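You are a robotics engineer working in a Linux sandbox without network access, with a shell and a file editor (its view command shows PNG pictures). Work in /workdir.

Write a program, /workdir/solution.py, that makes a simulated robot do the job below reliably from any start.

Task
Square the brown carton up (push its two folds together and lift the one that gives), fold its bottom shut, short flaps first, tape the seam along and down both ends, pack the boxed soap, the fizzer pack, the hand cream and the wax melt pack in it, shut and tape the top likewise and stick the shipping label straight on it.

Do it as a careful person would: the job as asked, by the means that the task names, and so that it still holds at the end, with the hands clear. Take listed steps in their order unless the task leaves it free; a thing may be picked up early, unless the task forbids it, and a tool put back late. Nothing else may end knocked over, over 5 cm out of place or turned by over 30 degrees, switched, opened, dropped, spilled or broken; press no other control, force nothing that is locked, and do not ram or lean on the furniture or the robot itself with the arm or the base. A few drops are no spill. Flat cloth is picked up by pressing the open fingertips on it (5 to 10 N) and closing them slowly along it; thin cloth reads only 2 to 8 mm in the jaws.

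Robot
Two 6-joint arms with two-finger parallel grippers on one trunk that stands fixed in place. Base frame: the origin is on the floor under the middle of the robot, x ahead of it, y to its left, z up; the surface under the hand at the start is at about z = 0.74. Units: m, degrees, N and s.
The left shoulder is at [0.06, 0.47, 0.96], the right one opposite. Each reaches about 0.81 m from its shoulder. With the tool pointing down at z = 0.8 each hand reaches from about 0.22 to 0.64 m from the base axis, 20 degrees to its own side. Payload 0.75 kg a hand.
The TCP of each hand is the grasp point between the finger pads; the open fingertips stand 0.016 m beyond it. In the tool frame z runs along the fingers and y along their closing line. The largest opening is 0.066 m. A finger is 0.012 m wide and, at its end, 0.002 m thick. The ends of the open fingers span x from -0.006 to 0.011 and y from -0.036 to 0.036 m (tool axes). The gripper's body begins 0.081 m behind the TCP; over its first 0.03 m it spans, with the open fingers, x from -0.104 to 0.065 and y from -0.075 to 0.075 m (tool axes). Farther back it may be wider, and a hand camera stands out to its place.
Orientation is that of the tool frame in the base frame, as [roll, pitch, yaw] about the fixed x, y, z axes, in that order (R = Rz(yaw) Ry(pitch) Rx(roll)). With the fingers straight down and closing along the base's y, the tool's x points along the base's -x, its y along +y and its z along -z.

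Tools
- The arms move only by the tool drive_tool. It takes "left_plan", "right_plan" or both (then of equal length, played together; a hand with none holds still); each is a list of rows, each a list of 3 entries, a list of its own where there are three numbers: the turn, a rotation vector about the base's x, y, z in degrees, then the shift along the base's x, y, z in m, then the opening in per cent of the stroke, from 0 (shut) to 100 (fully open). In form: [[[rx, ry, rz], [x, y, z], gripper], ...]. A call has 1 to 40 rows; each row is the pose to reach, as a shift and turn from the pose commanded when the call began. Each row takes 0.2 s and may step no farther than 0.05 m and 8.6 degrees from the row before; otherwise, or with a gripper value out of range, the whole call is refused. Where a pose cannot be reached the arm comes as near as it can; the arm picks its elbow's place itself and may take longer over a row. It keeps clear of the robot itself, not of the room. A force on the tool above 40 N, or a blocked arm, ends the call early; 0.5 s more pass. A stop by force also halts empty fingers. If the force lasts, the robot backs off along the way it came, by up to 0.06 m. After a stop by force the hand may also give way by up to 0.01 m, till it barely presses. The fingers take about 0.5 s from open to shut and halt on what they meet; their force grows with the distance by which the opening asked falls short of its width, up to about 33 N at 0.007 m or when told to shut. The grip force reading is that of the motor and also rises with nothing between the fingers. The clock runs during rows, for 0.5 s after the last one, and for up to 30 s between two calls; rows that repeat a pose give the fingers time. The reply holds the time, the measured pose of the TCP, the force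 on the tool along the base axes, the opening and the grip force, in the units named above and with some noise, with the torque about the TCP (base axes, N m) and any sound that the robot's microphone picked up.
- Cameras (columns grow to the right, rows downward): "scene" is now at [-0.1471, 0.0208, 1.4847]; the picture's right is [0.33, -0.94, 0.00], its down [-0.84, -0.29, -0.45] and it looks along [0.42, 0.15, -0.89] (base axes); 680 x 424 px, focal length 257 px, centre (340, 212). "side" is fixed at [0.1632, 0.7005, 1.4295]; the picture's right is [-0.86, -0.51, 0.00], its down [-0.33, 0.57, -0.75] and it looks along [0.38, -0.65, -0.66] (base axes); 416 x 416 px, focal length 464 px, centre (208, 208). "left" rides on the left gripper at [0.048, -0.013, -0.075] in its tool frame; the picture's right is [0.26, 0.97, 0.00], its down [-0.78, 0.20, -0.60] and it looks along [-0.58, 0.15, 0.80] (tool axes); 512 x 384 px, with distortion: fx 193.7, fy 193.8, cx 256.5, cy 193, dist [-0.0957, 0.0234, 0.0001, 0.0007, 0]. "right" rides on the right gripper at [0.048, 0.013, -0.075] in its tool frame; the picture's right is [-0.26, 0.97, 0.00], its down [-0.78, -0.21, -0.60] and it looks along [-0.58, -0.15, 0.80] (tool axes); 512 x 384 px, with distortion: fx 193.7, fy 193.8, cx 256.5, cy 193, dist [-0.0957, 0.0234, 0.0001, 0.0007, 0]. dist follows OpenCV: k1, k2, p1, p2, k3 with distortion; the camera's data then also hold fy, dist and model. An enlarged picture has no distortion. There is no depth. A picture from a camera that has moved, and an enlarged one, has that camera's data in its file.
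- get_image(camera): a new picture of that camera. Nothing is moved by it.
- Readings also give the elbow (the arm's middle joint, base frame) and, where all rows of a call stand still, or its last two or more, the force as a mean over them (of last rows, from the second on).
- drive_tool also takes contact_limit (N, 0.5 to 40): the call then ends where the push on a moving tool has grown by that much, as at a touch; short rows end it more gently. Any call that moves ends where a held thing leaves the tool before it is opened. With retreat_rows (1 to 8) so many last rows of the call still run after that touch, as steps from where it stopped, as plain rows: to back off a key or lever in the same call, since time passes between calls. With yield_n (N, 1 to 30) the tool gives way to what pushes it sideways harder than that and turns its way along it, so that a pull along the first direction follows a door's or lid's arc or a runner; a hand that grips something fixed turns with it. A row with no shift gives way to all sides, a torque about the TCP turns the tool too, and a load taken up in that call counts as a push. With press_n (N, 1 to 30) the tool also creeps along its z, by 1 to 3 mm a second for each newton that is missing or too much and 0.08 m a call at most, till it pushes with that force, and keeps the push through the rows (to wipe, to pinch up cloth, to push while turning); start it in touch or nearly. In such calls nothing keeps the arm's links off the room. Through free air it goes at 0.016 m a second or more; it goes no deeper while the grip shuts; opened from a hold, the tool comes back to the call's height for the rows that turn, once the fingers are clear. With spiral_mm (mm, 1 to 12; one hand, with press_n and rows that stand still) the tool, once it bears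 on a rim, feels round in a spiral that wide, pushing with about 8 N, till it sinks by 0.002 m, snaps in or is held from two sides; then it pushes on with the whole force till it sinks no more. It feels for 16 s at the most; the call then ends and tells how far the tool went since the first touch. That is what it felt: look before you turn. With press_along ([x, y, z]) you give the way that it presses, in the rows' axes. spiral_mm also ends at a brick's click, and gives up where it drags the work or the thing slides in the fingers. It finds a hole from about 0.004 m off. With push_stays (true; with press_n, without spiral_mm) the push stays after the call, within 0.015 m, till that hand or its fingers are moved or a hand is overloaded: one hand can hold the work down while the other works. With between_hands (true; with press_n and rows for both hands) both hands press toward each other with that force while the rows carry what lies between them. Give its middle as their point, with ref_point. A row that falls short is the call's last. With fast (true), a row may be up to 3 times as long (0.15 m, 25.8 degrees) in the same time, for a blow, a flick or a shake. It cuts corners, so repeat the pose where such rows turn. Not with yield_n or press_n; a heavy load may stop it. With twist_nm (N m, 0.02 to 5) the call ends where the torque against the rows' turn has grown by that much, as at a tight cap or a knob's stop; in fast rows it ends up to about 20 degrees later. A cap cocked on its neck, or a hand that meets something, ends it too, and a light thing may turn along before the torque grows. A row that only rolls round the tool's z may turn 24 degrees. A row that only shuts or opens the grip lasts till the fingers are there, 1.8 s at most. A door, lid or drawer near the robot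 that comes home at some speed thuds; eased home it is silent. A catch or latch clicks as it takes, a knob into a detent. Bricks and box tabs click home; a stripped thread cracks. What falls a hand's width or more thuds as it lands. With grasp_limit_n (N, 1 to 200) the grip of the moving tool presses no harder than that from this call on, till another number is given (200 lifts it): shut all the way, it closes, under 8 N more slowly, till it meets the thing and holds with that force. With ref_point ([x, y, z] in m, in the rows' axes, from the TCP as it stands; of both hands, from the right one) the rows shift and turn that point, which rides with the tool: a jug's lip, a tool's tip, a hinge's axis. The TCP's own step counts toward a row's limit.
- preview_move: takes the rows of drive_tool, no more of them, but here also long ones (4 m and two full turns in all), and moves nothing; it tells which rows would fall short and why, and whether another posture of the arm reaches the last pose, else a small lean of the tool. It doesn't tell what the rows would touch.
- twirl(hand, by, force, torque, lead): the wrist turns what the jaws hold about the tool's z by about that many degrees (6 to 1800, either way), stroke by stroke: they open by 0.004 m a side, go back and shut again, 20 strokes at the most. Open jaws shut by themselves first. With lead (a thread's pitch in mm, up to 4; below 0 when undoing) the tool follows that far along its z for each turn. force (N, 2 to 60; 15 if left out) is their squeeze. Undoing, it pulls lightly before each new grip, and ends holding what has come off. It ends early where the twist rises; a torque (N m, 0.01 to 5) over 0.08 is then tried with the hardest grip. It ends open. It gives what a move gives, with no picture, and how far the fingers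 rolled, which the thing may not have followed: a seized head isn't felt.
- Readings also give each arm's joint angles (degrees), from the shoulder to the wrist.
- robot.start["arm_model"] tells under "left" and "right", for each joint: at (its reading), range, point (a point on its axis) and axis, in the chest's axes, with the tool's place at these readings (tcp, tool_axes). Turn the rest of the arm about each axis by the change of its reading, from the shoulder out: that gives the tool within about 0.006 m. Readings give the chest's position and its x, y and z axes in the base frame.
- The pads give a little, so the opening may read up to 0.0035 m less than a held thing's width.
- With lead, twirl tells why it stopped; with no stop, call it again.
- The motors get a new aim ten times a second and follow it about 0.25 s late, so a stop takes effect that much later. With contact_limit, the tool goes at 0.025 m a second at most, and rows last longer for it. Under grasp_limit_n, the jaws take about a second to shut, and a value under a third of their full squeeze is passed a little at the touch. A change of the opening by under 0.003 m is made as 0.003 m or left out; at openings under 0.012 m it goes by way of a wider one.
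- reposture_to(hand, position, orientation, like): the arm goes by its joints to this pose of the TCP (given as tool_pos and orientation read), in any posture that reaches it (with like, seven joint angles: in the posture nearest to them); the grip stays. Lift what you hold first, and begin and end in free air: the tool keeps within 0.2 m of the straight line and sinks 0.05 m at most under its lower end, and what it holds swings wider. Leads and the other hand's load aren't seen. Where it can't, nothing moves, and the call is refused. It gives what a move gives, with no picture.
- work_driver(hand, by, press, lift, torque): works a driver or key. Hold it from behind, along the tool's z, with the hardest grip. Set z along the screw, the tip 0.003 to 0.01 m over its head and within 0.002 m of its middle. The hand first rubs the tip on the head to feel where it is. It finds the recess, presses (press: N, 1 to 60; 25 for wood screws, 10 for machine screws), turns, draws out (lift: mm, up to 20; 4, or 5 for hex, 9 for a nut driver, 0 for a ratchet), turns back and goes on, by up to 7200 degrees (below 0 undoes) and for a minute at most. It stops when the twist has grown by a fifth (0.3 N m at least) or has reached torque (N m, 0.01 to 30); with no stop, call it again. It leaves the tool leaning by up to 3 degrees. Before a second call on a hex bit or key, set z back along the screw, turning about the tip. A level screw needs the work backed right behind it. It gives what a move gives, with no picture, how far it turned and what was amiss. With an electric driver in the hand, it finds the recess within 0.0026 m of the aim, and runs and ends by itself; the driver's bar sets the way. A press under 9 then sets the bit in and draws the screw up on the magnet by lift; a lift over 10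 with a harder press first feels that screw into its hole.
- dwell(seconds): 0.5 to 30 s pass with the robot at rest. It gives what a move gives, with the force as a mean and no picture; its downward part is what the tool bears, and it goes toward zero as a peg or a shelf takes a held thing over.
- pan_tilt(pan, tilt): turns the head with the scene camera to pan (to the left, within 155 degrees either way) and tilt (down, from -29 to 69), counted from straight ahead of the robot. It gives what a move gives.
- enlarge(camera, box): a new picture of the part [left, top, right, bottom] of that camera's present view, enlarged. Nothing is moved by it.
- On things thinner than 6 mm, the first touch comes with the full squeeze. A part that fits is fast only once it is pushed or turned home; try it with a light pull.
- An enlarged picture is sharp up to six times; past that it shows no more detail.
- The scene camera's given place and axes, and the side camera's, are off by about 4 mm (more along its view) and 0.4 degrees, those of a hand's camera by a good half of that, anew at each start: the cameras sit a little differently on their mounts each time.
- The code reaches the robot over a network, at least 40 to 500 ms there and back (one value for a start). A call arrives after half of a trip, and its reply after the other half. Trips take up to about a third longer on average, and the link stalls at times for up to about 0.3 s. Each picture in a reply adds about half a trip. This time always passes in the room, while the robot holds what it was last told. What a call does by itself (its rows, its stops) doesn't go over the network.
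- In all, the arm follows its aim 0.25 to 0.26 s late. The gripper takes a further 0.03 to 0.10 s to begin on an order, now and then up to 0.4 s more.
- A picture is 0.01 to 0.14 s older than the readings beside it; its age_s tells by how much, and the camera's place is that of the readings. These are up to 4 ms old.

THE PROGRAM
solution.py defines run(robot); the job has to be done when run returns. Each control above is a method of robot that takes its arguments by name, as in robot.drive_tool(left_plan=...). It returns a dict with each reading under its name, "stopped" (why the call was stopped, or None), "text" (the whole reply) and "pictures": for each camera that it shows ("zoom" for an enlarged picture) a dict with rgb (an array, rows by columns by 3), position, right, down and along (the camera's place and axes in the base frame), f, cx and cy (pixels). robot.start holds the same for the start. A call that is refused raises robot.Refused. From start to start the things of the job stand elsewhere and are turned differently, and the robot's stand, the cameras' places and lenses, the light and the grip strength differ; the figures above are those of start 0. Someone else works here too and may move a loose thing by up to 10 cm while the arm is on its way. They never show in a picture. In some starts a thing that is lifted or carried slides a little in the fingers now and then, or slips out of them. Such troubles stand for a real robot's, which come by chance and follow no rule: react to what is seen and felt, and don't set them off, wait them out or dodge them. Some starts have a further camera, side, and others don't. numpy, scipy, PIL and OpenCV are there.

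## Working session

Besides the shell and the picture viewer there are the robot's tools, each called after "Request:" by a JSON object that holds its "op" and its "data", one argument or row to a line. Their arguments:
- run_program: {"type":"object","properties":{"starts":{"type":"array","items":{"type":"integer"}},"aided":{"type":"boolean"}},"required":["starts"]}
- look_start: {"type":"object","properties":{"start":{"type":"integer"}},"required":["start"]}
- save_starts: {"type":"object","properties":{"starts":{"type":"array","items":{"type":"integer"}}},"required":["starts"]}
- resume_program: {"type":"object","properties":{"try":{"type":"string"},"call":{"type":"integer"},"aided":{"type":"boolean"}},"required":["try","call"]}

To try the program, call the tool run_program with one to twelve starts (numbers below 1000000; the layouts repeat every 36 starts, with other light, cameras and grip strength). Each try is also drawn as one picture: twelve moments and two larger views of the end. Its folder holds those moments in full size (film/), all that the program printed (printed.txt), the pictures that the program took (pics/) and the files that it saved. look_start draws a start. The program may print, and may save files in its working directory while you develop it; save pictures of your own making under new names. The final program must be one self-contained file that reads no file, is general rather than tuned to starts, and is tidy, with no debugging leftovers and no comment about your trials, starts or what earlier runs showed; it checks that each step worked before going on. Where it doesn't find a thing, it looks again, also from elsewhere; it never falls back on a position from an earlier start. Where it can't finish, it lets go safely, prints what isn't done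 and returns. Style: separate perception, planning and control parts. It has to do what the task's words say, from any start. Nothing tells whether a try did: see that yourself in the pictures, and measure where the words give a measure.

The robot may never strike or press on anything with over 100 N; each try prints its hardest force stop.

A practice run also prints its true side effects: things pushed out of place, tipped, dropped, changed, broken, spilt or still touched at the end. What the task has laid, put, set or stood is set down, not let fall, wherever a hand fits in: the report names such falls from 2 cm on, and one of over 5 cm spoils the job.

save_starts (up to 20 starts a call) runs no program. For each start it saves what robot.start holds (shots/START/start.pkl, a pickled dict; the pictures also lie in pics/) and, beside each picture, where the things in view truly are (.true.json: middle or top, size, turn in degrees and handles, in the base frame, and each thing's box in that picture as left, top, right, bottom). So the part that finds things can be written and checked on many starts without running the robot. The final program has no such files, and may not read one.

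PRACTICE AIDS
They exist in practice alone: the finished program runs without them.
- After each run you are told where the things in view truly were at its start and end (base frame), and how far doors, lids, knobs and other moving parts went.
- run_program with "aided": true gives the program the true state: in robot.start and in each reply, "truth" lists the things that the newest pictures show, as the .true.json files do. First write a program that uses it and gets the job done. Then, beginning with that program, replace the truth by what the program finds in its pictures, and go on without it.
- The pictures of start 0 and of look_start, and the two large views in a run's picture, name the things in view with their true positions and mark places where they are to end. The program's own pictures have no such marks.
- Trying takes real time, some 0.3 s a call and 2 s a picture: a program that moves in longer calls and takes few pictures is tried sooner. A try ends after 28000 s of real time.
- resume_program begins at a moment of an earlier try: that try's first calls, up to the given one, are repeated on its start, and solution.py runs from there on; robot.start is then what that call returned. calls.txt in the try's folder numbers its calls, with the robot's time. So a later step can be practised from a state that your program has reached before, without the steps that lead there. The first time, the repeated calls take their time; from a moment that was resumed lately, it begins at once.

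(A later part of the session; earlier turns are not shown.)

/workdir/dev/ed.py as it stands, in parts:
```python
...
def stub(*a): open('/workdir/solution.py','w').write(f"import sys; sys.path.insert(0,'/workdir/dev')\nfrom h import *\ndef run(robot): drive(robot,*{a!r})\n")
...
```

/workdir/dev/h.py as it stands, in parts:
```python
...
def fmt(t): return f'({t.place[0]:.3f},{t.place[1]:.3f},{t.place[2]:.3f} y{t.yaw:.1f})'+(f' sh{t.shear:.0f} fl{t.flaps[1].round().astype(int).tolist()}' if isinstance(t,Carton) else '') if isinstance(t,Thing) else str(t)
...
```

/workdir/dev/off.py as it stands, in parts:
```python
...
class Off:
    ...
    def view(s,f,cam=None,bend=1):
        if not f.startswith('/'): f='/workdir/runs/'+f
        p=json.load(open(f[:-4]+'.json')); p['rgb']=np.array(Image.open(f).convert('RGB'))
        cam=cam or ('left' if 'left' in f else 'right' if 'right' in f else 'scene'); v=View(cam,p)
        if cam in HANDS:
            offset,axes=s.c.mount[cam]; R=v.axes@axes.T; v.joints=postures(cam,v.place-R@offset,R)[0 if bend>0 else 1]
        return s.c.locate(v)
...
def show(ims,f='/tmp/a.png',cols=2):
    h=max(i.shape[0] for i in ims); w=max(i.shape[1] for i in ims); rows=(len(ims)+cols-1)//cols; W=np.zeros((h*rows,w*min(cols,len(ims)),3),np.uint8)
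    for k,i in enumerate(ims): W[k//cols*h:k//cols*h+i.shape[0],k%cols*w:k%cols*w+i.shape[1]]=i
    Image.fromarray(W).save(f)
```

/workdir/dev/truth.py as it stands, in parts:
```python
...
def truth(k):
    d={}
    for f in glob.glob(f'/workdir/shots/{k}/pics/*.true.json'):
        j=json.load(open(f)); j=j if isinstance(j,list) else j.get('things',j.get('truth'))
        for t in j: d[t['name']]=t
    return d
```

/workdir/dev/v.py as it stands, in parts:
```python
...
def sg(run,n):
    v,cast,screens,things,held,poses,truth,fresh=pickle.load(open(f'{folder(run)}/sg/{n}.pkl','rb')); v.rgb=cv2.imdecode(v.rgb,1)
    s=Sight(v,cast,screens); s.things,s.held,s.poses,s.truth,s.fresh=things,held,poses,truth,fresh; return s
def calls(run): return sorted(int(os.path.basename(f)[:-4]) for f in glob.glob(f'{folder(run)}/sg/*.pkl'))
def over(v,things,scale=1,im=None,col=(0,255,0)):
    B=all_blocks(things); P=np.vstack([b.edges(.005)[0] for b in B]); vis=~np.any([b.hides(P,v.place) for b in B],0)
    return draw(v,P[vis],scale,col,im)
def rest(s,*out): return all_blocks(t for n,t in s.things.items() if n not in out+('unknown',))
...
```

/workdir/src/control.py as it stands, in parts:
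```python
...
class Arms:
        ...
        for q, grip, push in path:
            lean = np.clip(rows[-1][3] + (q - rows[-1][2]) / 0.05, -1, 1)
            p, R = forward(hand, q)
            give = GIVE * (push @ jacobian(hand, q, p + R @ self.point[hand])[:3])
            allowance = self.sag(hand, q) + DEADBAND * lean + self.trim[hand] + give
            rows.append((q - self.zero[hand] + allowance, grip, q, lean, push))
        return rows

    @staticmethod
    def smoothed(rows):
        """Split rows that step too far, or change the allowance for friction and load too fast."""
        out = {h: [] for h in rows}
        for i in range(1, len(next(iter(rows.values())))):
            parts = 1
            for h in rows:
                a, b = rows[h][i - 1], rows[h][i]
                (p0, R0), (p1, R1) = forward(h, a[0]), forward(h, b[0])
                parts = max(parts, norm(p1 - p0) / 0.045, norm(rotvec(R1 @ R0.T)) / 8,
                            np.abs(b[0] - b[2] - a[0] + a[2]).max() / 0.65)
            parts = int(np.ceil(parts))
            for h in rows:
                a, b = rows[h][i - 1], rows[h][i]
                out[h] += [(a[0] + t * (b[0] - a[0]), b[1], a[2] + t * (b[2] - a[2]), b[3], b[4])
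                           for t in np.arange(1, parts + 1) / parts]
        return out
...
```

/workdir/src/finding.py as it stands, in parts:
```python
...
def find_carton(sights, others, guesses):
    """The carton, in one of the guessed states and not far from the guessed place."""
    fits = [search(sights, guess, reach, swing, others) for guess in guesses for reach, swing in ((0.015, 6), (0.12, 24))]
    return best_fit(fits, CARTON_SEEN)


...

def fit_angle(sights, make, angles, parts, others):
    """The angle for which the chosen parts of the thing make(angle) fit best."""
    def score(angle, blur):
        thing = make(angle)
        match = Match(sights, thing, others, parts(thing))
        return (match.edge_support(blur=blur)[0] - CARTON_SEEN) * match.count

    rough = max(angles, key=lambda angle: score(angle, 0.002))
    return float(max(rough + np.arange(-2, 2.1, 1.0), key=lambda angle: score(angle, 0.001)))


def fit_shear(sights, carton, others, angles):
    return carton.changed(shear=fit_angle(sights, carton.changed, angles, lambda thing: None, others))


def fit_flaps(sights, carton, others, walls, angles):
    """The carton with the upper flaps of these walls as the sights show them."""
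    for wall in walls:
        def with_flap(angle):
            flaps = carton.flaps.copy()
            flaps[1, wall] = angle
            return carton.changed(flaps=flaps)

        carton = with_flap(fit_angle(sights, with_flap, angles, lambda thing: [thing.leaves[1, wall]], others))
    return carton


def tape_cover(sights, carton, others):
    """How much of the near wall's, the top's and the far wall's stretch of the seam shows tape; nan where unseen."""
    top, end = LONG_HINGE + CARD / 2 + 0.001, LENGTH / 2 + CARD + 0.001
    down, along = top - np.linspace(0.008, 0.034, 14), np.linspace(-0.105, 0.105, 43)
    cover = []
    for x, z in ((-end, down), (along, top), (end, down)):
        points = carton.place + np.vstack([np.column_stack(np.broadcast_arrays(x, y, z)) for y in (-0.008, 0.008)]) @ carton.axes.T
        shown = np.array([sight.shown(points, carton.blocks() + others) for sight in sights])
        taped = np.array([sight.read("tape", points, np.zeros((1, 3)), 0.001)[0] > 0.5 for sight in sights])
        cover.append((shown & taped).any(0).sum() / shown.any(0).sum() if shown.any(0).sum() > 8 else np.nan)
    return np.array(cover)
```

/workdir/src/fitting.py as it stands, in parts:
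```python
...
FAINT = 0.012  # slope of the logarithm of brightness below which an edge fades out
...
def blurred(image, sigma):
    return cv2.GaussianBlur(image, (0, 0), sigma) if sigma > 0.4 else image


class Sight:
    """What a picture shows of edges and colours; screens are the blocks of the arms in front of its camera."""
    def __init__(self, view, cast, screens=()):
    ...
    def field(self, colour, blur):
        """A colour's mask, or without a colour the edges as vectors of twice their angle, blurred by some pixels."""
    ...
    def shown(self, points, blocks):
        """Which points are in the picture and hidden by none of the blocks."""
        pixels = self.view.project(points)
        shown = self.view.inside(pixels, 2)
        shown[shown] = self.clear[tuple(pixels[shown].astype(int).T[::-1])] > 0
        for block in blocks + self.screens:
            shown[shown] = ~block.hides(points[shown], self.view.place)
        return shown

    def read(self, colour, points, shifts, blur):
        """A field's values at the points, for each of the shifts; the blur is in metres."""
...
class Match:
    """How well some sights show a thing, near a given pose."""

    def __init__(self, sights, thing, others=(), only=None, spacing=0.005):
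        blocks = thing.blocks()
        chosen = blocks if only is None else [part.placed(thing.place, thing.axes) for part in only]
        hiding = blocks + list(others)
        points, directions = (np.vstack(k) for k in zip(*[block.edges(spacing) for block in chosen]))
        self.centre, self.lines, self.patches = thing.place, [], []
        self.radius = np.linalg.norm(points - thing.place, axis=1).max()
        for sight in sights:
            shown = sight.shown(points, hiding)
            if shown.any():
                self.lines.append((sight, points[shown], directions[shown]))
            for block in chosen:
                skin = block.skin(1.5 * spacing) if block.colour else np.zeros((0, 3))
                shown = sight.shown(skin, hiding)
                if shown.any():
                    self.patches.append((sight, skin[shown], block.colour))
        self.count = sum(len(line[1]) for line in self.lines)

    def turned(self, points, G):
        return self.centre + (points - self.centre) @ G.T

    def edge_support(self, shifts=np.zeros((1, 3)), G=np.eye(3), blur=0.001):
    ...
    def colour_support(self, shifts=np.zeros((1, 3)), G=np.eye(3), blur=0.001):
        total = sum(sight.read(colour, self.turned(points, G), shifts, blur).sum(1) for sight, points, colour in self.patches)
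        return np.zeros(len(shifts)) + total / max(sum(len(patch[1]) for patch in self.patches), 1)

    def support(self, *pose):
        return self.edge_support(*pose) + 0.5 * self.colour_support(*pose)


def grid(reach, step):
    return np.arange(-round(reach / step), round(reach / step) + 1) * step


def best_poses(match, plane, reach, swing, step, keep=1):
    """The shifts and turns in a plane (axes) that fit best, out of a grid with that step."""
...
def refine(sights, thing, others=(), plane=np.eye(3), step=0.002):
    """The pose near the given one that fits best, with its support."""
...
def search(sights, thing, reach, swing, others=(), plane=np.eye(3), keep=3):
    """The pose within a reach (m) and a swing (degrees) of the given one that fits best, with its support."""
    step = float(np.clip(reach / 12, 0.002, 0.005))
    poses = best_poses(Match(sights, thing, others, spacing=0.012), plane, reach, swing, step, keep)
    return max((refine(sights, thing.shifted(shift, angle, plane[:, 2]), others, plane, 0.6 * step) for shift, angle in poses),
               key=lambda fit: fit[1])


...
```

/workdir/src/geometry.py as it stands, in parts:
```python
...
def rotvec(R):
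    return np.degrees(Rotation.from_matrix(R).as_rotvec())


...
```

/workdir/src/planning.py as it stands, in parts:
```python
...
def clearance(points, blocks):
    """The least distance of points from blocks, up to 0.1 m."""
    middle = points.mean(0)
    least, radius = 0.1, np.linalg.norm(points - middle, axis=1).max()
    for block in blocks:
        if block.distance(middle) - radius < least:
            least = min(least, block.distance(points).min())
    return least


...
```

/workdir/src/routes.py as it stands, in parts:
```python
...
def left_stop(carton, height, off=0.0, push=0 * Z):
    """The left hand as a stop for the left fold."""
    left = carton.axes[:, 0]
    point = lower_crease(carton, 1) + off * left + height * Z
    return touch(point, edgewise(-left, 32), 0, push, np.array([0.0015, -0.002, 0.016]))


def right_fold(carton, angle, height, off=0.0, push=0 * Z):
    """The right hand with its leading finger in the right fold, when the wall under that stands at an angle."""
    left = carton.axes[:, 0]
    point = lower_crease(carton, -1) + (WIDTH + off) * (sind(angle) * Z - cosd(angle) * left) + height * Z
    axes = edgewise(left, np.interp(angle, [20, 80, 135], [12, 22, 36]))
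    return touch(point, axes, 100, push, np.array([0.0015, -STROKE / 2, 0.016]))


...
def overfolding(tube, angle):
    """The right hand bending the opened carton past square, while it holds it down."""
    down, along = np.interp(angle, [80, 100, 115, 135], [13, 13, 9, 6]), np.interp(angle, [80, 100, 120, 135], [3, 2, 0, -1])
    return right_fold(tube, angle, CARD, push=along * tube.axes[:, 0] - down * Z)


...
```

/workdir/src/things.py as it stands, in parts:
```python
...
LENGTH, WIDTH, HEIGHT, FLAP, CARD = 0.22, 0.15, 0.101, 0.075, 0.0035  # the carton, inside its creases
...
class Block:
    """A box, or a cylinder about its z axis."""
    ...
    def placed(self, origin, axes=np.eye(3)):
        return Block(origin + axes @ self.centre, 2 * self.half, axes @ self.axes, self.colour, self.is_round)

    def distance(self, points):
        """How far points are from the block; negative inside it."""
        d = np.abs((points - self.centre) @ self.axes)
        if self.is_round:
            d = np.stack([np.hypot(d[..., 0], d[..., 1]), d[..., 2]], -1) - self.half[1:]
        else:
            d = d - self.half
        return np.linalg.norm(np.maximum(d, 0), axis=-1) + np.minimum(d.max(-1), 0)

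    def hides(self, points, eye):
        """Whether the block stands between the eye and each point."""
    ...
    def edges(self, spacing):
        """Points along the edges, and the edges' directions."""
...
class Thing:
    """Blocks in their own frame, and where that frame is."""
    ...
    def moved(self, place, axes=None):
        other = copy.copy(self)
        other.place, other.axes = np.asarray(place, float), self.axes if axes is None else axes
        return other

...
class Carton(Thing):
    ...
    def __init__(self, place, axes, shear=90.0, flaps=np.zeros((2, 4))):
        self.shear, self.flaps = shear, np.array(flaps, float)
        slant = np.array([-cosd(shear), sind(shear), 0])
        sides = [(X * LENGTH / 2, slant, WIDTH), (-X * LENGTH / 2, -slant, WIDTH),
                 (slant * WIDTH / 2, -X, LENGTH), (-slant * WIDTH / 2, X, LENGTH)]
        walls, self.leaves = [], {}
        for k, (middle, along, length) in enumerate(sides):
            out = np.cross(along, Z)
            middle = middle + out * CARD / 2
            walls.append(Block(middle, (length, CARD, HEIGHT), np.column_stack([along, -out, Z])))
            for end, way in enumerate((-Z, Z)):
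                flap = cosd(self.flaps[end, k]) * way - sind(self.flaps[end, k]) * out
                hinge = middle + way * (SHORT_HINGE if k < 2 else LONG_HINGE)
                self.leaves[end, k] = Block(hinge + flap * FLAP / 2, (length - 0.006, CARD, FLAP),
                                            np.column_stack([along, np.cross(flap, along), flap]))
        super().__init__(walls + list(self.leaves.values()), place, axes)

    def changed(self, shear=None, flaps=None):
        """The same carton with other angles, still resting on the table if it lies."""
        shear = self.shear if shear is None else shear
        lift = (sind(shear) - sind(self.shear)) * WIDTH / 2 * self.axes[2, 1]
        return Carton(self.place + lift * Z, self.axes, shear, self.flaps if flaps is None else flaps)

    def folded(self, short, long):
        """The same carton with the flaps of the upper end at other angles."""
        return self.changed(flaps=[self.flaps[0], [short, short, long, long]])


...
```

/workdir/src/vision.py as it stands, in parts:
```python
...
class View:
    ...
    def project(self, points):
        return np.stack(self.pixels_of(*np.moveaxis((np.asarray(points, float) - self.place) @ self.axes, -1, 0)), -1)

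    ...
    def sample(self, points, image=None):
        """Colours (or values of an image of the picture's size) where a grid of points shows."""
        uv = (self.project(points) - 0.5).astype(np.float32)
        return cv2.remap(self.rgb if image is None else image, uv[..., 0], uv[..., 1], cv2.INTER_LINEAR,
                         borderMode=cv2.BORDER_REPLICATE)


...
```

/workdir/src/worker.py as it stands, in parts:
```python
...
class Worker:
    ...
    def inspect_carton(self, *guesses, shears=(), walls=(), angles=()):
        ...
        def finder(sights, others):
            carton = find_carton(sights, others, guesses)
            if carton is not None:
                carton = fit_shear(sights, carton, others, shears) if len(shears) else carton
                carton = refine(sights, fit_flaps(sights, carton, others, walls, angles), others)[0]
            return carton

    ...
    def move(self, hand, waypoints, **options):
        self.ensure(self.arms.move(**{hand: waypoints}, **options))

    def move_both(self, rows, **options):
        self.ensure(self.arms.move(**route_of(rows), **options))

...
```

View /tmp/a.png

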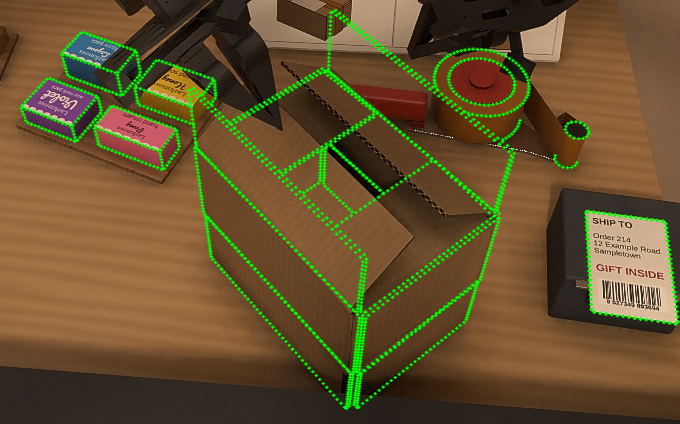

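```bash
cd /workdir && dev/p <<'E'
betw('job','        left = tube.axes[:, 0]\n        self.move_both([{"left": left_stop(tube','        self.move("right", [overfolding(tube, 82)]','''        left = tube.axes[:, 0]
        self.move("left", [left_stop(self.carton, floors["left"] + 0.002, 0.005), left_stop(self.carton, floors["left"] + 0.009, 0.005)], step=0.004)
        self.move_both([{"left": left_stop(tube, floors["left"] + 0.009, push=-4 * left),
                         "right": right_fold(tube, 80, CARD, push=4 * left - 3 * Z)}], step=0.008, hold=2)
''')
sub('routes','left_stop(flat, floors["left"] + STOP_HEIGHT, push','left_stop(flat, floors["left"] + STOP_HEIGHT + 0.0015 * (force < 3), push')
import fitting
def slopes_at(s,sig):
    sm=blurred(s.view.rgb.astype(np.float32),sig)
    gx,gy=(cv2.Scharr(np.log(sm+20),-1,*o,scale=1/32) for o in ((1,0),(0,1)))
    xx,yy,xy=(gx*gx).mean(2),(gy*gy).mean(2),(gx*gy).mean(2)
    return np.dstack([xx-yy,2*xy])*(s.clear/(2*blurred(xx+yy,max(2,1.5*sig))+(FAINT*.7/sig)**2))[...,None]
A=np.arange(-30,92,6); print(' '*8,A)
for run,n in (('073_start4',134),(71,151)):
  for sig in (.7,1.6):
    s=sg(run,n); s.slopes=slopes_at(s,sig); c=s.things['carton'].folded(90,50); o=rest(s,'carton'); c=refine([s],c,o)[0]
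    for w in (2,3):
        r=[]
        for a in A:
            fl=c.flaps.copy(); fl[1,w]=a; t=c.changed(flaps=fl); m=Match([s],t,o,[t.leaves[1,w]]); r.append((m.edge_support(blur=.002)[0]-.12)*m.count)
        print(n,sig,w,np.array(r).round().astype(int))
    r=[]
    for a in A:
        t=c.folded(90,a); m=Match([s],t,o); r.append((m.edge_support(blur=.002)[0]-.12)*m.count)
    print(n,sig,'all',np.array(r).round().astype(int))
E
```

```text
         [-30 -24 -18 -12  -6   0   6  12  18  24  30  36  42  48  54  60  66  72  78  84  90]
134 0.7 2 [-3 38 14 -6 -5 -3 10  9 11  7  6  9 22 44 50 44 39 23 14  4  3]
134 0.7 3 [ -9 -11 -10  -7 -11  -9 -13 -15 -14 -12  -2   6  -5  -1  23  -6  12   2  14  21  11]
134 0.7 all [ 88 114 114 107 106 109 119 116 120 124 135 142 146 172 210 192 202 170 166 162 138]
134 1.6 2 [ 3 50 26 -7 -6 -2 15 14 14 10  8 13 31 55 62 57 52 33 23 12 11]
134 1.6 3 [ -9 -11 -11  -7  -9  -8 -15 -16 -14  -9   5   8  -6   4  32   0  20   2  27  25  14]
134 1.6 all [118 135 118 100 103 106 117 115 120 125 139 143 151 183 225 208 219 181 191 179 155]Traceback (most recent call last):
  File "<stdin>", line 17, in <module>
  File "/workdir/dev/v.py", line 8, in sg
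    s=Sight(v,cast,screens); s.things,s.held,s.poses,s.truth,s.fresh=things,held,poses,truth,fresh; return s
  File "/workdir/src/fitting.py", line 38, in __init__
    shade = shades(smooth) - cast
            ~~~~~~~~~~~~~~~^~~~~~
ValueError: operands could not be broadcast together with shapes (424,680,3) (2,) 
```

```bash
cd /workdir && dev/p <<'E'
betw('finding','def fit_flaps(','def tape_cover','''def fit_flaps(sights, carton, others, walls, angles):
    """The carton with the upper flaps of a pair of walls as the sights show them: both at one angle, then each near that."""
    def with_flaps(chosen, angle):
        flaps = carton.flaps.copy()
        flaps[1, list(chosen)] = angle
        return carton.changed(flaps=flaps)

    common = fit_angle(sights, lambda angle: with_flaps(walls, angle), angles, others)
    carton = with_flaps(walls, common)
    for wall in walls:
        carton = with_flaps([wall], fit_angle(sights, lambda angle: with_flaps([wall], angle), common + grid(9, 3), others))
    return carton


''')
sub('finding','def fit_angle(sights, make, angles, parts, others):\n    """The angle for which the chosen parts of the thing make(angle) fit best."""','def fit_angle(sights, make, angles, others):\n    """The angle for which the thing make(angle) fits best."""')
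sub('finding','''        thing = make(angle)
        match = Match(sights, thing, others, parts(thing))''','''        match = Match(sights, make(angle), others)''')
sub('finding','angles, lambda thing: None, others','angles, others')
sub('fitting','others=(), only=None, spacing','others=(), spacing')
sub('fitting','''        chosen = blocks if only is None else [part.placed(thing.place, thing.axes) for part in only]
''','')
sub('fitting','in chosen','in blocks',0)
sub('things','walls, self.leaves = [], {}','parts = []')
sub('things','walls.append(','parts.append(')
sub('things','''                self.leaves[end, k] = Block(hinge + flap * FLAP / 2, (length - 0.006, CARD, FLAP),
                                            np.column_stack([along, np.cross(flap, along), flap]))
        super().__init__(walls + list(self.leaves.values()), place, axes)''','''                parts.append(Block(hinge + flap * FLAP / 2, (length - 0.006, CARD, FLAP),
                                   np.column_stack([along, np.cross(flap, along), flap])))
        super().__init__(parts, place, axes)''')
sub('worker','''                carton = refine(sights, fit_flaps(sights, carton, others, walls, angles), others)[0]''','''                carton = fit_flaps(sights, carton, others, walls, angles) if walls else carton
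                carton = refine(sights, carton, others)[0]''')
sub('/workdir/dev/v.py','    s=Sight(v,cast,screens)','    cast=np.r_[cast,4.8][:3]; s=Sight(v,cast,screens)')
E
dev/p <<'E'
for run,n,w,g,A in (('073_start4',134,(2,3),(90,48),np.arange(-70,92,3)),(71,151,(2,3),(90,48),np.arange(-70,92,3)),('073_start4',120,(0,1),(85,0),np.arange(0,130,3)),(71,139,(0,1),(85,0),np.arange(0,130,3))):
    s=sg(run,n); o=rest(s,'carton'); t=time.time(); c=find_carton([s],o,[s.things['carton'].changed(90).folded(*g)]); t1=time.time(); print(fmt(fit_flaps([s],c,o,w,A)),t1-t,time.time()-t1)
sub('job','walls=SHORT_WALLS, angles=np.arange(66, 130, 3)','walls=SHORT_WALLS, angles=np.arange(0, 130, 3)')
stub('073_start4',4)
E
grep SAVED runs/073_start4/dev.log
```

```text
(0.338,0.014,0.866 y42.9) sh90 fl[90, 90, 53, 54] 1.3882153034210205 2.443568468093872
(0.344,0.003,0.866 y44.4) sh90 fl[90, 90, 53, 54] 1.1868057250976562 2.379547357559204
(0.337,0.013,0.866 y44.6) sh90 fl[87, 85, 0, 0] 1.518571376800537 2.2222187519073486
(0.342,0.002,0.866 y46.1) sh90 fl[93, 85, 0, 0] 1.3120369911193848 2.305846929550171
[51] SAVED s1
[91] SAVED s2
[106] SAVED s3
[120] SAVED s4
[134] SAVED failed
```

Request:
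{"op": "resume_program", "data": {
  "try": "073_start4",
  "call": 120,
  "aided": true
}}

```text
start 4: the program ran to its end; ended at 1105 s after 239 calls; force stops 1, the hardest at 42 N; side effects: order carton back top is still touched; order carton front top is still touched; hand cream was let fall 2 cm into its place; wax melt pack was let fall 3 cm into its place; picture: runs/074_start4/film.png
truly, at the start (base frame, m): brown carton middle [0.329, 0.101, 0.742], turned -79.0 degrees; boxed soap middle [0.576, 0.211, 0.763], turned 70.0 degrees; brown carton inside top [0.286, 0.092, 0.818], turned -79.0 degrees; fizzer pack middle [0.612, 0.308, 0.767], turned 70.0 degrees; hand cream middle [0.5, 0.241, 0.764], turned 70.0 degrees; wax melt pack middle [0.538, 0.339, 0.761], turned 70.0 degrees; shipping label middle [0.338, -0.268, 0.815], turned -95.0 degrees; pink rosette middle [0.438, 0.474, 0.786], turned -90.0 degrees; brown carton back bottom flap middle [0.272, -0.063, 0.751], turned to 0.0 degrees (shut 90.0, open 0.0); brown carton back wall middle [0.359, -0.046, 0.751], turned to 178.0 degrees (shut 90.0, open 0.0); brown carton right bottom flap middle [0.283, -0.097, 0.744], turned to -0.0 degrees (shut 90.0, open 0.0); brown carton right wall middle [0.366, -0.08, 0.744], turned to 2.0 degrees (shut 90.0, open 0.0); hat box price card middle [0.512, 0.47, 0.783], turned -90.0 degrees; brown carton front bottom flap middle [0.242, 0.084, 0.742], turned to 0.0 degrees (shut 90.0, open 0.0); greeting card pick middle [0.578, 0.472, 0.805], turned -90.0 degrees; brown carton left bottom flap middle [0.239, 0.119, 0.748], turned to 0.0 degrees (shut 90.0, open 0.0)
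truly, at the end (base frame, m): brown carton middle [0.404, 0.019, 0.792], turned -130.0 degrees; boxed soap middle [0.339, 0.007, 0.777], turned -126.0 degrees; brown carton inside top [0.345, 0.069, 0.748], turned -130.0 degrees; fizzer pack middle [0.271, 0.059, 0.778], turned -131.0 degrees; hand cream middle [0.389, 0.063, 0.762], turned 55.0 degrees; wax melt pack middle [0.335, 0.101, 0.759], turned 59.0 degrees; shipping label middle [0.338, -0.268, 0.815], turned -95.0 degrees; brown carton back top flap middle [0.296, 0.116, 0.88], turned to 13.3 degrees (shut 90.0, open 0.0); brown carton front top flap middle [0.402, 0.021, 0.881], turned to 3.4 degrees (shut 90.0, open 0.0); brown carton left top flap middle [0.393, 0.127, 0.842], turned to 85.7 degrees (shut 90.0, open 0.0); brown carton back wall middle [0.289, 0.121, 0.792], turned to 88.5 degrees (shut 90.0, open 0.0); brown carton right top flap middle [0.298, 0.012, 0.851], turned to 71.6 degrees (shut 90.0, open 0.0); brown carton left wall middle [0.419, 0.156, 0.792], turned to 91.5 degrees (shut 90.0, open 0.0); brown carton back bottom flap middle [0.318, 0.097, 0.742], turned to 90.0 degrees (shut 90.0, open 0.0); brown carton front bottom flap middle [0.375, 0.044, 0.742], turned to 90.0 degrees (shut 90.0, open 0.0); brown carton right wall middle [0.274, -0.015, 0.792], turned to 91.5 degrees (shut 90.0, open 0.0)
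truly, parts that move: brown carton back bottom flap turns from 90 (shut) to 0 (open) degrees: 0 at the start, -7.4 to 90.3 on the way, 90 at the end; brown carton back wall turns from 90 (shut) to 0 (open) degrees: 178 at the start, 45 to 178 on the way, 88.5 at the end; brown carton right bottom flap turns from 90 (shut) to 0 (open) degrees: -0 at the start, -0 to 144.3 on the way, 89.7 at the end; brown carton right wall turns from 90 (shut) to 0 (open) degrees: 2 at the start, 2 to 135 on the way, 91.5 at the end; brown carton front bottom flap turns from 90 (shut) to 0 (open) degrees: 0 at the start, 0 to 90.3 on the way, 90 at the end; brown carton left bottom flap turns from 90 (shut) to 0 (open) degrees: 0 at the start, 0 to 144.4 on the way, 89.7 at the end; brown carton left top flap turns from 90 (shut) to 0 (open) degrees: 0 at the start, 0 to 141.4 on the way, 85.7 at the end; brown carton front top flap turns from 90 (shut) to 0 (open) degrees: 0 at the start, -109 to 3.6 on the way, 3.4 at the end
FAILED 11 fold the long top flaps Failure('a move ended early: stopped in row 40 (left hand): the force on the tool passed its limit at 42 N (the readings are from after the stop); the commanded pose is now the measured one') call 359
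```

```bash
cd /workdir && cat > dev/l <<'E'
#!/bin/bash
# l RUN [from [to]] : compact dev.log
d=$(ls -d /workdir/runs/$1* | head -1)
awk -v a=${2:-0} -v b=${3:-9999} '{n=substr($1,2)+0} /^\[/ && n>=a && n<=b' $d/dev.log | grep -v -E '  fit|heard: (rip, )*rip.\]$|SAVED|transit' | sed -E 's/np.float64//g; s/ +/ /g; s/array//g' | cut -c1-${W:-150}
E
cat > dev/t <<'E'
#!/bin/bash
d=$(ls -d /workdir/runs/$1* | head -1)
awk -v a=${2:-0} -v b=${3:-9999} '{n=substr($1,2)+0} n>=a && n<=b' $d/trace.log | cut -c1-${W:-200}
E
chmod +x dev/l dev/t; W=175 dev/l 074 135; grep SAVED runs/074*/dev.log | tr '\n' ' '
```

```text
[135] seek carton (0.336,0.013,0.866 y44.6) sh90 fl[90, 90, 59, 54] | true [0.286, 0.064, 0.866] y-137.0 t90 babf=53 batf=2 frbf=53 lebf=88 lew=88 ribf=88 riw=88
[135] == 5 tape the bottom
[138] track gun 1 (0.593,-0.136,0.769 y-92.2) | true 
[139] plan take the tape gun 10 
[142] track gun 1 (0.593,-0.136,0.769 y-92.6) | true [ 0.592 -0.147 0.769] y-94.0 t0
[147] plan take the tape gun 9 
[150] track gun 1 (0.528,-0.004,0.769 y-79.4) | true [ 0.531 -0.013 0.769] y-81.0 t0
[161] track gun 0 (0.572,-0.008,0.769 y-83.3) | true [ 0.573 -0.018 0.769] y-84.0 t0
[163] gun width 0.0219 tilt 30
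[168] tcp in gun [-87.98 -26.5 -1.093] swivel 54.507120981597915
[171] track carton 11 (0.331,0.018,0.866 y46.7) sh90 fl[90, 90, 59, 54] | true [0.278, 0.067, 0.866] y-134.0 t90 babf=53 frbf=53 lebf=88 lew=88 ribf=88 riw=88
[174] seek carton (0.332,0.020,0.866 y46.7) sh90 fl[90, 90, 90, 90] | true [0.275, 0.065, 0.866] y-135.0 t90 babf=90 batf=1 frbf=90 lebf=90 lew=92 ribf=90
[175] roller [-145. 4. -51.] F [ 1. -10.9 -0.5]
[179] tcp in gun [-88.546 -26.5 -0.718] swivel 54.90761890046653
[180] roller [-104. -11. 4.] F [-4.2 1.1 -4. ]
[181] roller [-62. -1. 12.] F [ 0. -6.3 10.1]
[185] roller [90. 1. -0.] F [-4.3 0. -0.3]
[188] roller [141. 1. 5.] F [-6.9 1.2 -4.4]
[189] roller [116. -0. 5.] F [10.6 4.6 -3.3]
[190] roller [113. 1. -46.] F [ 4.3 6.3 -1.9]
[191] drive_tool ['heard: snap']
[191] roller [112. -2. -45.] F [10.2 4. -3.8]
[192] roller [181. -1. 62.] F [-7.4 2. -7.9]
[199] plan look from nearby 28 
[203] tape [1. 1. 1.]
[203] == 6 lay the carton down
[204] plan lay the carton down 15 (0.365,0.090,0.818 y100.0) sh90 fl[90, 90, 90, 90]
[205] track carton 3 (0.330,0.023,0.866 y46.7) sh90 fl[90, 90, 90, 90] | true [0.274, 0.068, 0.866] y-135.0 t90 babf=90 frbf=90 lebf=90 lew=92 ribf=90
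[220] seek carton (0.364,0.090,0.818 y99.3) sh90 fl[90, 90, 90, 90] | true [0.367, 0.084, 0.895] y-81.0 t180 babf=90 frbf=90 frtf=1 lebf=90 lew=92 ribf=90 riw=92
[220] == 7 stand it upright
[222] plan stand the carton up 13 (0.335,0.075,0.793 y45.0) sh90 fl[0, 0, 0, 0]
[226] track carton 0 (0.364,0.090,0.818 y99.3) sh90 fl[90, 90, 90, 90] | true [0.367, 0.084, 0.895] y-81.0 t180 frbf=90 frtf=1 lebf=90 lew=92 ribf=90 riw=92
[232] pinch 0.0025
[234] pinch 0.0023
[237] seek carton (0.336,0.075,0.793 y45.1) sh91 fl[0, 0, 0, 0] | true [0.391, 0.013, 0.792] y-135.0 t90 frbf=90 lew=91 ribf=90 riw=91
[237] == 8 spread the top flaps
[241] track carton 0 (0.336,0.075,0.793 y45.1) sh91 fl[0, 0, 0, 0] | true [0.391, 0.013, 0.792] y-135.0 t90 babf=90 frbf=90 lew=91 riw=91
[249] seek carton (0.333,0.079,0.793 y48.7) sh91 fl[0, 0, -56, -60] | true [0.391, 0.021, 0.792] y-132.0 t90 babf=90 batf=-56 frtf=-62 lebf=90 lew=91 riw=91
[249] == 9 pack the four things
[254] seek wax melt pack (0.537,0.349,0.753 y70.2) | true [0.538 0.339 0.761] y70.0 t0
[254] track wax melt pack 11 (0.537,0.349,0.753 y70.2) | true [0.538 0.339 0.761] y70.0 t0
[254] plan take the hand cream 13 
[258] track hand cream 1 (0.494,0.247,0.764 y70.7) | true [0.5 0.241 0.764] y70.0 t0
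[258] plan take the hand cream 13 
[260] pack width 0.0347
[261] plan put the hand cream in 2 
[265] hold off 0.04235642133665893
[266] track carton 0 (0.333,0.079,0.793 y48.7) sh91 fl[0, 0, -56, -60] | true [0.391, 0.021, 0.792] y-132.0 t90 batf=-56 frbf=90 frtf=-62 lebf=90 lew=91 riw=91
[266] plan put the hand cream in 9 
[268] lag [ 0.002 0.001 -0. ]
[272] packed off [-27.629 2.066 0. ]
[272] plan take the wax melt pack 5 
[275] track wax melt pack 0 (0.537,0.349,0.753 y70.2) | true [0.538 0.339 0.761] y70.0 t0
[275] plan take the wax melt pack 5 
[277] pack width 0.0531
[278] plan put the wax melt pack in 3 
[283] hold off 0.03315399221813268
[284] track carton 1 (0.333,0.080,0.793 y48.7) sh91 fl[0, 0, -56, -60] | true [0.391, 0.021, 0.792] y-132.0 t90 babf=90 batf=-56 frtf=-62 lebf=90 lew=91 riw=91
[284] plan put the wax melt pack in 5 
[286] lag [ 0.001 -0. 0.001]
[290] packed off [-35.949 -2.099 0. ]
[290] plan take the fizzer pack 20 
[293] track fizzer pack 1 (0.604,0.316,0.767 y70.4) | true [0.612 0.308 0.767] y70.0 t0
[293] plan take the fizzer pack 19 
[295] pack width 0.0412
[296] plan put the fizzer pack in 4 
[301] hold off 0.004806662043455979
[302] track carton 0 (0.333,0.080,0.793 y48.7) sh91 fl[0, 0, -56, -60] | true [0.391, 0.021, 0.792] y-132.0 t90 babf=90 batf=-56 frtf=-62 lew=91 ribf=90 riw=91
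[302] plan put the fizzer pack in 6 
[304] lag [ 0.006 0.006 -0.01 ]
[308] packed off [2.934 7.42 0. ]
[308] plan take the boxed soap 7 
[314] track boxed soap 1 (0.570,0.218,0.763 y70.6) | true [0.576 0.211 0.763] y70.0 t0
[314] plan take the boxed soap 6 
[316] pack width 0.0497
[317] plan put the boxed soap in 4 
[323] hold off 0.004809411622639112
[324] track carton 2 (0.332,0.081,0.793 y48.4) sh91 fl[0, 0, -56, -60] | true [0.39, 0.022, 0.792] y-132.0 t90 batf=-56 frbf=90 frtf=-62 lew=91 ribf=90 riw=91
[324] plan put the boxed soap in 3 
[326] lag [ 0.001 0.003 -0.01 ]
[330] packed off [ -0.528 -10.169 0. ]
[330] == 10 fold the short top flaps
[334] track carton 1 (0.333,0.082,0.793 y48.6) sh91 fl[0, 0, -56, -60] | true [0.39, 0.022, 0.792] y-132.0 t90 batf=-56 frtf=-62 lebf=90 lew=91 ribf=90 ritf=-2 riw=91
[342] seek carton (0.333,0.082,0.793 y48.5) sh90 fl[86, 75, -56, -56] | true [0.39, 0.022, 0.792] y-132.0 t90 batf=-56 frtf=-62 lebf=90 letf=86 lew=91 ribf=90 ritf=71 riw=91
[345] track carton 0 (0.333,0.082,0.793 y48.5) sh90 fl[86, 75, -56, -56] | true [0.39, 0.022, 0.792] y-132.0 t90 batf=-56 frtf=-62 lebf=90 letf=86 lew=91 ribf=90 ritf=71 riw=9
[351] seek carton (0.332,0.081,0.793 y48.5) sh90 fl[85, 96, -56, -56] | true [0.39, 0.022, 0.792] y-132.0 t90 batf=-56 frtf=-62 lebf=90 letf=86 lew=91 ribf=90 ritf=71 riw=91
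[351] == 11 fold the long top flaps
[354] track carton 1 (0.331,0.080,0.793 y48.7) sh90 fl[85, 96, -56, -56] | true [0.39, 0.022, 0.792] y-132.0 t90 babf=90 batf=-56 frbf=90 frtf=-62 letf=86 ritf=71 riw=91
[359] drive_tool ['stopped in row 40 (left hand): the force on the tool passed its limit at 42 N (the readings are from after the stop); the commanded pose is ']
[359] FAILED Traceback (most recent call last):
[135] SAVED s5 [203] SAVED s6 [220] SAVED s7 [237] SAVED s8 [249] SAVED s9 [330] SAVED s10 [351] SAVED s11 [359] SAVED failed 
```

```bash
cd /workdir && dev/p <<'E'
ims=[]
for n in (265,283,301,323):
    s=sg(74,n); p,R=s.poses['left']; h=s.held['left'][1]; g=h.moved(p+R@h.place,R@h.axes)
    h2=sg(74,n+1).held['left'][1]; f=h2.moved(p+R@h2.place,R@h2.axes)
    print([(round(Match([s],k,rest(s)).edge_support()[0],2),round(Match([s],k,rest(s)).colour_support()[0],2),Match([s],k,rest(s)).count) for k in (g,f)],(f.place-g.place)@R*1000,rotvec(f.axes@g.axes.T)@R, s.truth[s.held['left'][0]]['centre'],g.place,s.truth[s.held['left'][0]]['tilt'],np.degrees(np.arccos(g.axes[2,2])))
    ims.append(over(s.view,[f],1,over(s.view,[g],1),(0,255,255)))
show(ims)
E
```

```text
[(np.float64(0.21), np.float64(0.69), 62), (np.float64(0.28), np.float64(0.9), 69)] [-10.16  -0.    23.84] [ 0.     -8.2209  0.    ] [0.366, 0.079, 0.966] [0.3651 0.0846 0.9666] 16 16.04124661559366
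[(np.float64(0.08), np.float64(0.82), 63), (np.float64(0.15), np.float64(0.84), 68)] [-23.84  -0.    23.04] [ 0. -0.  0.] [0.336, 0.1, 0.971] [0.3372 0.1093 0.9645] 16 16.11647835507105
[(np.float64(0.16), np.float64(0.69), 45), (np.float64(0.51), np.float64(0.75), 47)] [-1.52 -0.    4.56] [ 0.  0. -0.] [0.299, 0.07, 0.97] [0.3014 0.0745 0.9711] 16 16.19609834009093
[(np.float64(0.35), np.float64(0.49), 58), (np.float64(0.57), np.float64(0.56), 61)] [-0.72  0.    4.  ] [ 0.     -0.3726  0.    ] [0.329, 0.045, 0.975] [0.3287 0.0493 0.9757] 19 18.720512219992386
```

View /tmp/a.png

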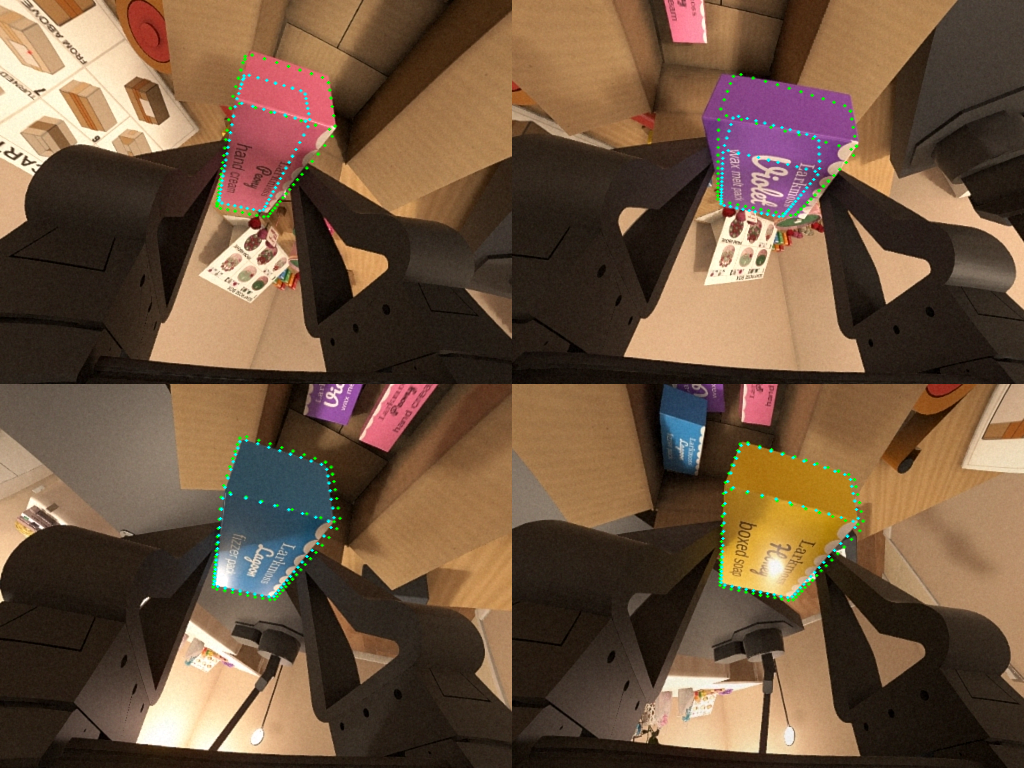

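```bash
cd /workdir && dev/p <<'E'
betw('fitting','            for block in blocks:\n                skin','        self.count =','''            for block in blocks:
                if block.colour:
                    self.patches += self.colour_samples(sight, block, hiding, 1.5 * spacing)
''')
sub('fitting','    def turned(self','''    @staticmethod
    def colour_samples(sight, block, hiding, spacing):
        """Points that should show a block's colour (1), and points just outside its outline that should not (-1)."""
        eye, skin, halo = sight.view.place, block.skin(spacing), block.grown(0.005).edges(spacing)[0]
        halo = halo[~block.grown(0.002).hides(2 * halo - eye, eye)]
        samples = [(sight, points[sight.shown(points, hiding)], block.colour, sign) for points, sign in ((skin, 1), (halo, -1))]
        return [sample for sample in samples if len(sample[1])]

    def turned(self''')
betw('fitting','        total = sum(sight.read(colour','    def support(','''        support = np.zeros(len(shifts))
        for sight, points, colour, sign in self.patches:
            count = sum(len(patch[1]) for patch in self.patches if patch[3] == sign)
            support += sign * sight.read(colour, self.turned(points, G), shifts, blur).sum(1) / count
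        return support

''')
sub('fitting','''    poses = best_poses(Match(sights, thing, others, spacing=0.012), plane, reach, swing, step, keep)
''','''    poses = best_poses(Match(sights, thing, others, spacing=0.012), plane, reach, swing, step, keep) + [(0 * Z, 0)]
''')
sub('things','    def distance(self','''    def grown(self, by):
        return Block(self.centre, 2 * (self.half + by), self.axes, self.colour, self.is_round)

    def distance(self''')
E
dev/p <<'E'
for n in (265,283,301,323):
    s=sg(74,n); p,R=s.poses['left']; h=s.held['left'][1]; g=h.moved(p+R@h.place,R@h.axes)
    t=time.time(); f,sup=search([s],g,.02,30,rest(s),R[:,[2,0,1]],2)
    print(round(sup,2),[(round(Match([s],k,rest(s)).edge_support()[0],2),round(Match([s],k,rest(s)).colour_support()[0],2)) for k in (g,f)],(f.place-g.place)@R*1000,rotvec(f.axes@g.axes.T)@R,time.time()-t)
print([c for c in calls(74) if 249<c<256])
ims=[]
for n in (252,253):
    s=sg(74,n); g=s.things['wax melt pack']; o=rest(s,'wax melt pack'); m=Match([s],g,o); print(m.edge_support(),m.colour_support(),search([s],g,.012,8,o)[1])
    ims+=[over(s.view,[g]),np.dstack([s.field('wax melt pack',.3)*255]*3).astype(np.uint8)]
show(ims)
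E
W=150 dev/t 074 139 160
```

```text
0.74 [(np.float64(0.21), np.float64(0.69)), (np.float64(0.39), np.float64(0.69))] [ 1.2  -0.    1.44] [-0.      1.8605 -0.    ] 0.20615434646606445
0.54 [(np.float64(0.08), np.float64(0.77)), (np.float64(0.17), np.float64(0.73))] [ 2.   -0.    0.48] [-0.      0.7976 -0.    ] 0.1913609504699707
0.89 [(np.float64(0.16), np.float64(0.69)), (np.float64(0.52), np.float64(0.75))] [-1.68 -0.    5.04] [0. 0. 0.] 0.20368480682373047
0.85 [(np.float64(0.35), np.float64(0.49)), (np.float64(0.57), np.float64(0.56))] [-0.72  0.    4.  ] [ 0.     -0.3726  0.    ] 0.17884612083435059
[250, 251, 252, 254]
[0.199] [0.1896] 0.5005411605040233
[139] L p[345.5,599.0,1096.7] lag[-1.0,3.7,-2.2] push[0,0,0] F[4,1,2] w0 | [0.286, 0.064, 0.866] y-137.0 t90
[140] R p[593.6,-132.7,854.5] lag[2.0,-1.5,-1.3] push[0,0,0] F[-6,-5,0] w66 | [0.286, 0.064, 0.866] y-137.0 t90 babf=53 batf=2 lebf=88 lew=88
[143] R p[524.7,-1.2,809.5] lag[17.6,-16.6,3.6] push[-3,8,-12] F[-3,-9,15] w66 | [0.278, 0.067, 0.866] y-134.0 t90 babf=53 batf=1 lebf=88 lew=88
[144] R p[538.8,-17.2,858.2] lag[3.6,-0.6,5.0] push[0,0,0] F[-1,0,-3] w66 | [0.278, 0.067, 0.866] y-134.0 t90 babf=53 batf=1 frbf=53 lebf=88 lew=88
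[147] R p[346.9,-599.0,1100.7] lag[-2.4,-3.7,-6.2] push[0,0,0] F[4,-1,2] w66 | [0.278, 0.067, 0.866] y-134.0 t90
[148] R p[527.6,-2.6,853.7] lag[2.3,-0.1,-0.4] push[0,0,0] F[-7,-6,-1] w66 | [0.278, 0.067, 0.866] y-134.0 t90 babf=53 batf=1 frbf=53 lebf=88 lew=88
[151] R p[568.2,-9.2,809.4] lag[-7.1,10.2,3.9] push[8,1,-12] F[-10,-5,13] w66 | [0.278, 0.067, 0.866] y-134.0 t90 babf=53 batf=1 lebf=88 lew=88
[152] R p[560.8,-3.4,856.3] lag[0.3,4.4,7.1] push[0,0,0] F[0,0,-4] w66 | [0.278, 0.067, 0.866] y-134.0 t90 babf=53 batf=1 frbf=53 lebf=88 lew=88
[155] R p[348.3,-599.4,1100.9] lag[-3.8,-3.3,-6.4] push[0,0,0] F[4,-1,2] w66 | [0.278, 0.067, 0.866] y-134.0 t90
[156] L p[536.1,71.7,819.5] lag[-0.7,1.4,-2.5] push[0,0,0] F[-5,4,1] w49 | [0.278, 0.067, 0.866] y-134.0 t90 babf=53 batf=1 lebf=88 lew=88
[157] L p[535.5,73.7,814.4] lag[-0.0,-0.6,2.6] push[0,0,0] F[-4,3,1] w49 | [0.278, 0.067, 0.866] y-134.0 t90 babf=53 batf=1 lebf=88 lew=88
[158] L p[535.9,71.7,816.9] lag[-0.4,1.4,0.1] push[0,0,0] F[2,0,-1] w49 | [0.278, 0.067, 0.866] y-134.0 t90 babf=53 batf=1 lebf=88 lew=88
[159] L p[534.2,73.0,816.7] lag[1.2,0.1,0.3] push[0,0,0] F[-5,4,0] w49 | [0.278, 0.067, 0.866] y-134.0 t90 babf=53 batf=1 lebf=88 lew=88Traceback (most recent call last):
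  File "<stdin>", line 9, in <module>
  File "/workdir/dev/v.py", line 7, in sg
    v,cast,screens,things,held,poses,truth,fresh=pickle.load(open(f'{folder(run)}/sg/{n}.pkl','rb')); v.rgb=cv2.imdecode(v.rgb,1)
                                                             ~~~~^^^^^^^^^^^^^^^^^^^^^^^^^^^^^^^^^^
FileNotFoundError: [Errno 2] No such file or directory: '/workdir/runs/074_start4/sg/253.pkl'
```

View /tmp/a.png

```text
The path /tmp/a.png does not exist. Please provide a valid path.
```

```bash
cd /workdir && dev/p <<'E'
ims=[]
for run,n in ((74,252),(74,254),('073_start4',50),('073_start11',50)):
    s=sg(run,n); g=s.things.get('wax melt pack') or sg(run,51).things['wax melt pack']; o=rest(s,'wax melt pack'); m=Match([s],g,o); P=[p for p in m.patches if p[3]>0][0][1]; u=s.view.project(P).astype(int)
    print(n,m.edge_support(),m.colour_support(),np.percentile(s.hue[u[:,1],u[:,0]],[10,30,50,70,90]),np.percentile(s.tint[u[:,1],u[:,0]],[10,30,50,70,90]))
    if n==252: ims+=[over(s.view,[g]),np.dstack([s.field('wax melt pack',.3)*255]*3).astype(np.uint8)]
show(ims)
E
```

```text
252 [0.199] [0.1896] [ 80.3594  97.5183 112.0854 118.2113 118.7108] [0.1191 0.2128 0.2428 0.2986 0.3768]
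254 [0.6265] [0.7512] [74.8151 76.2094 77.9007 81.9266 99.386 ] [0.4168 0.5899 0.962  1.0317 1.0707]
50 [0.6022] [0.7568] [74.3335 76.2831 77.9091 81.2896 95.5954] [0.3466 0.5727 1.0079 1.0444 1.0949]
50 [0.582] [0.7394] [75.1792 76.6313 77.8021 80.2594 94.5056] [0.4194 0.5771 0.7544 0.9883 1.0772]
```

View /tmp/a.png

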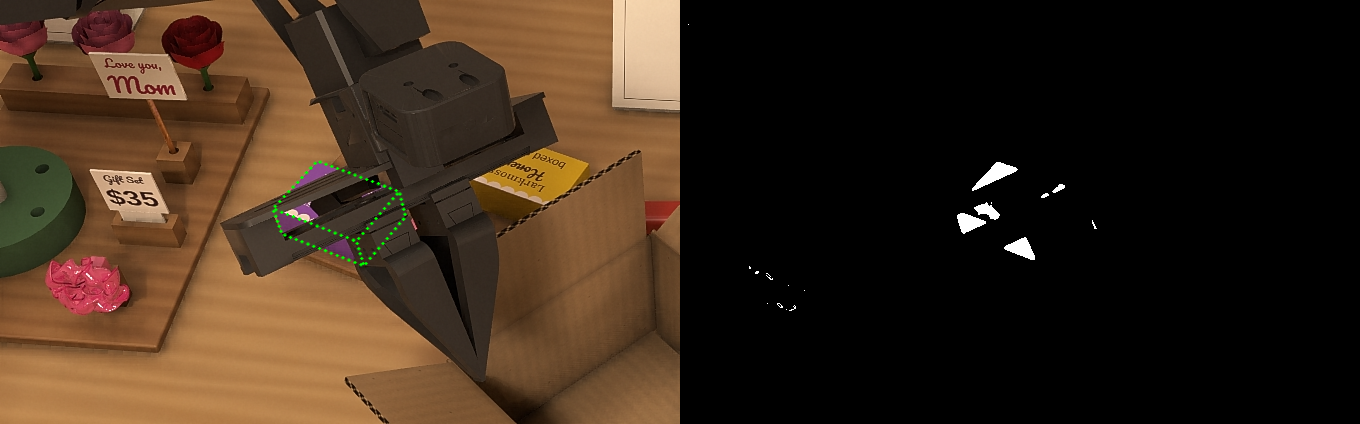

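```bash
cd /workdir && dev/p <<'E'
ims=[]
for run,n in ((74,252),(74,258),(74,345),(74,171)):
    s=sg(run,n); T=Thing(s.screens[:-1],np.zeros(3),np.eye(3)); ims.append(over(s.view,[T]))
show(ims)
E
```

```text
(no output)
```

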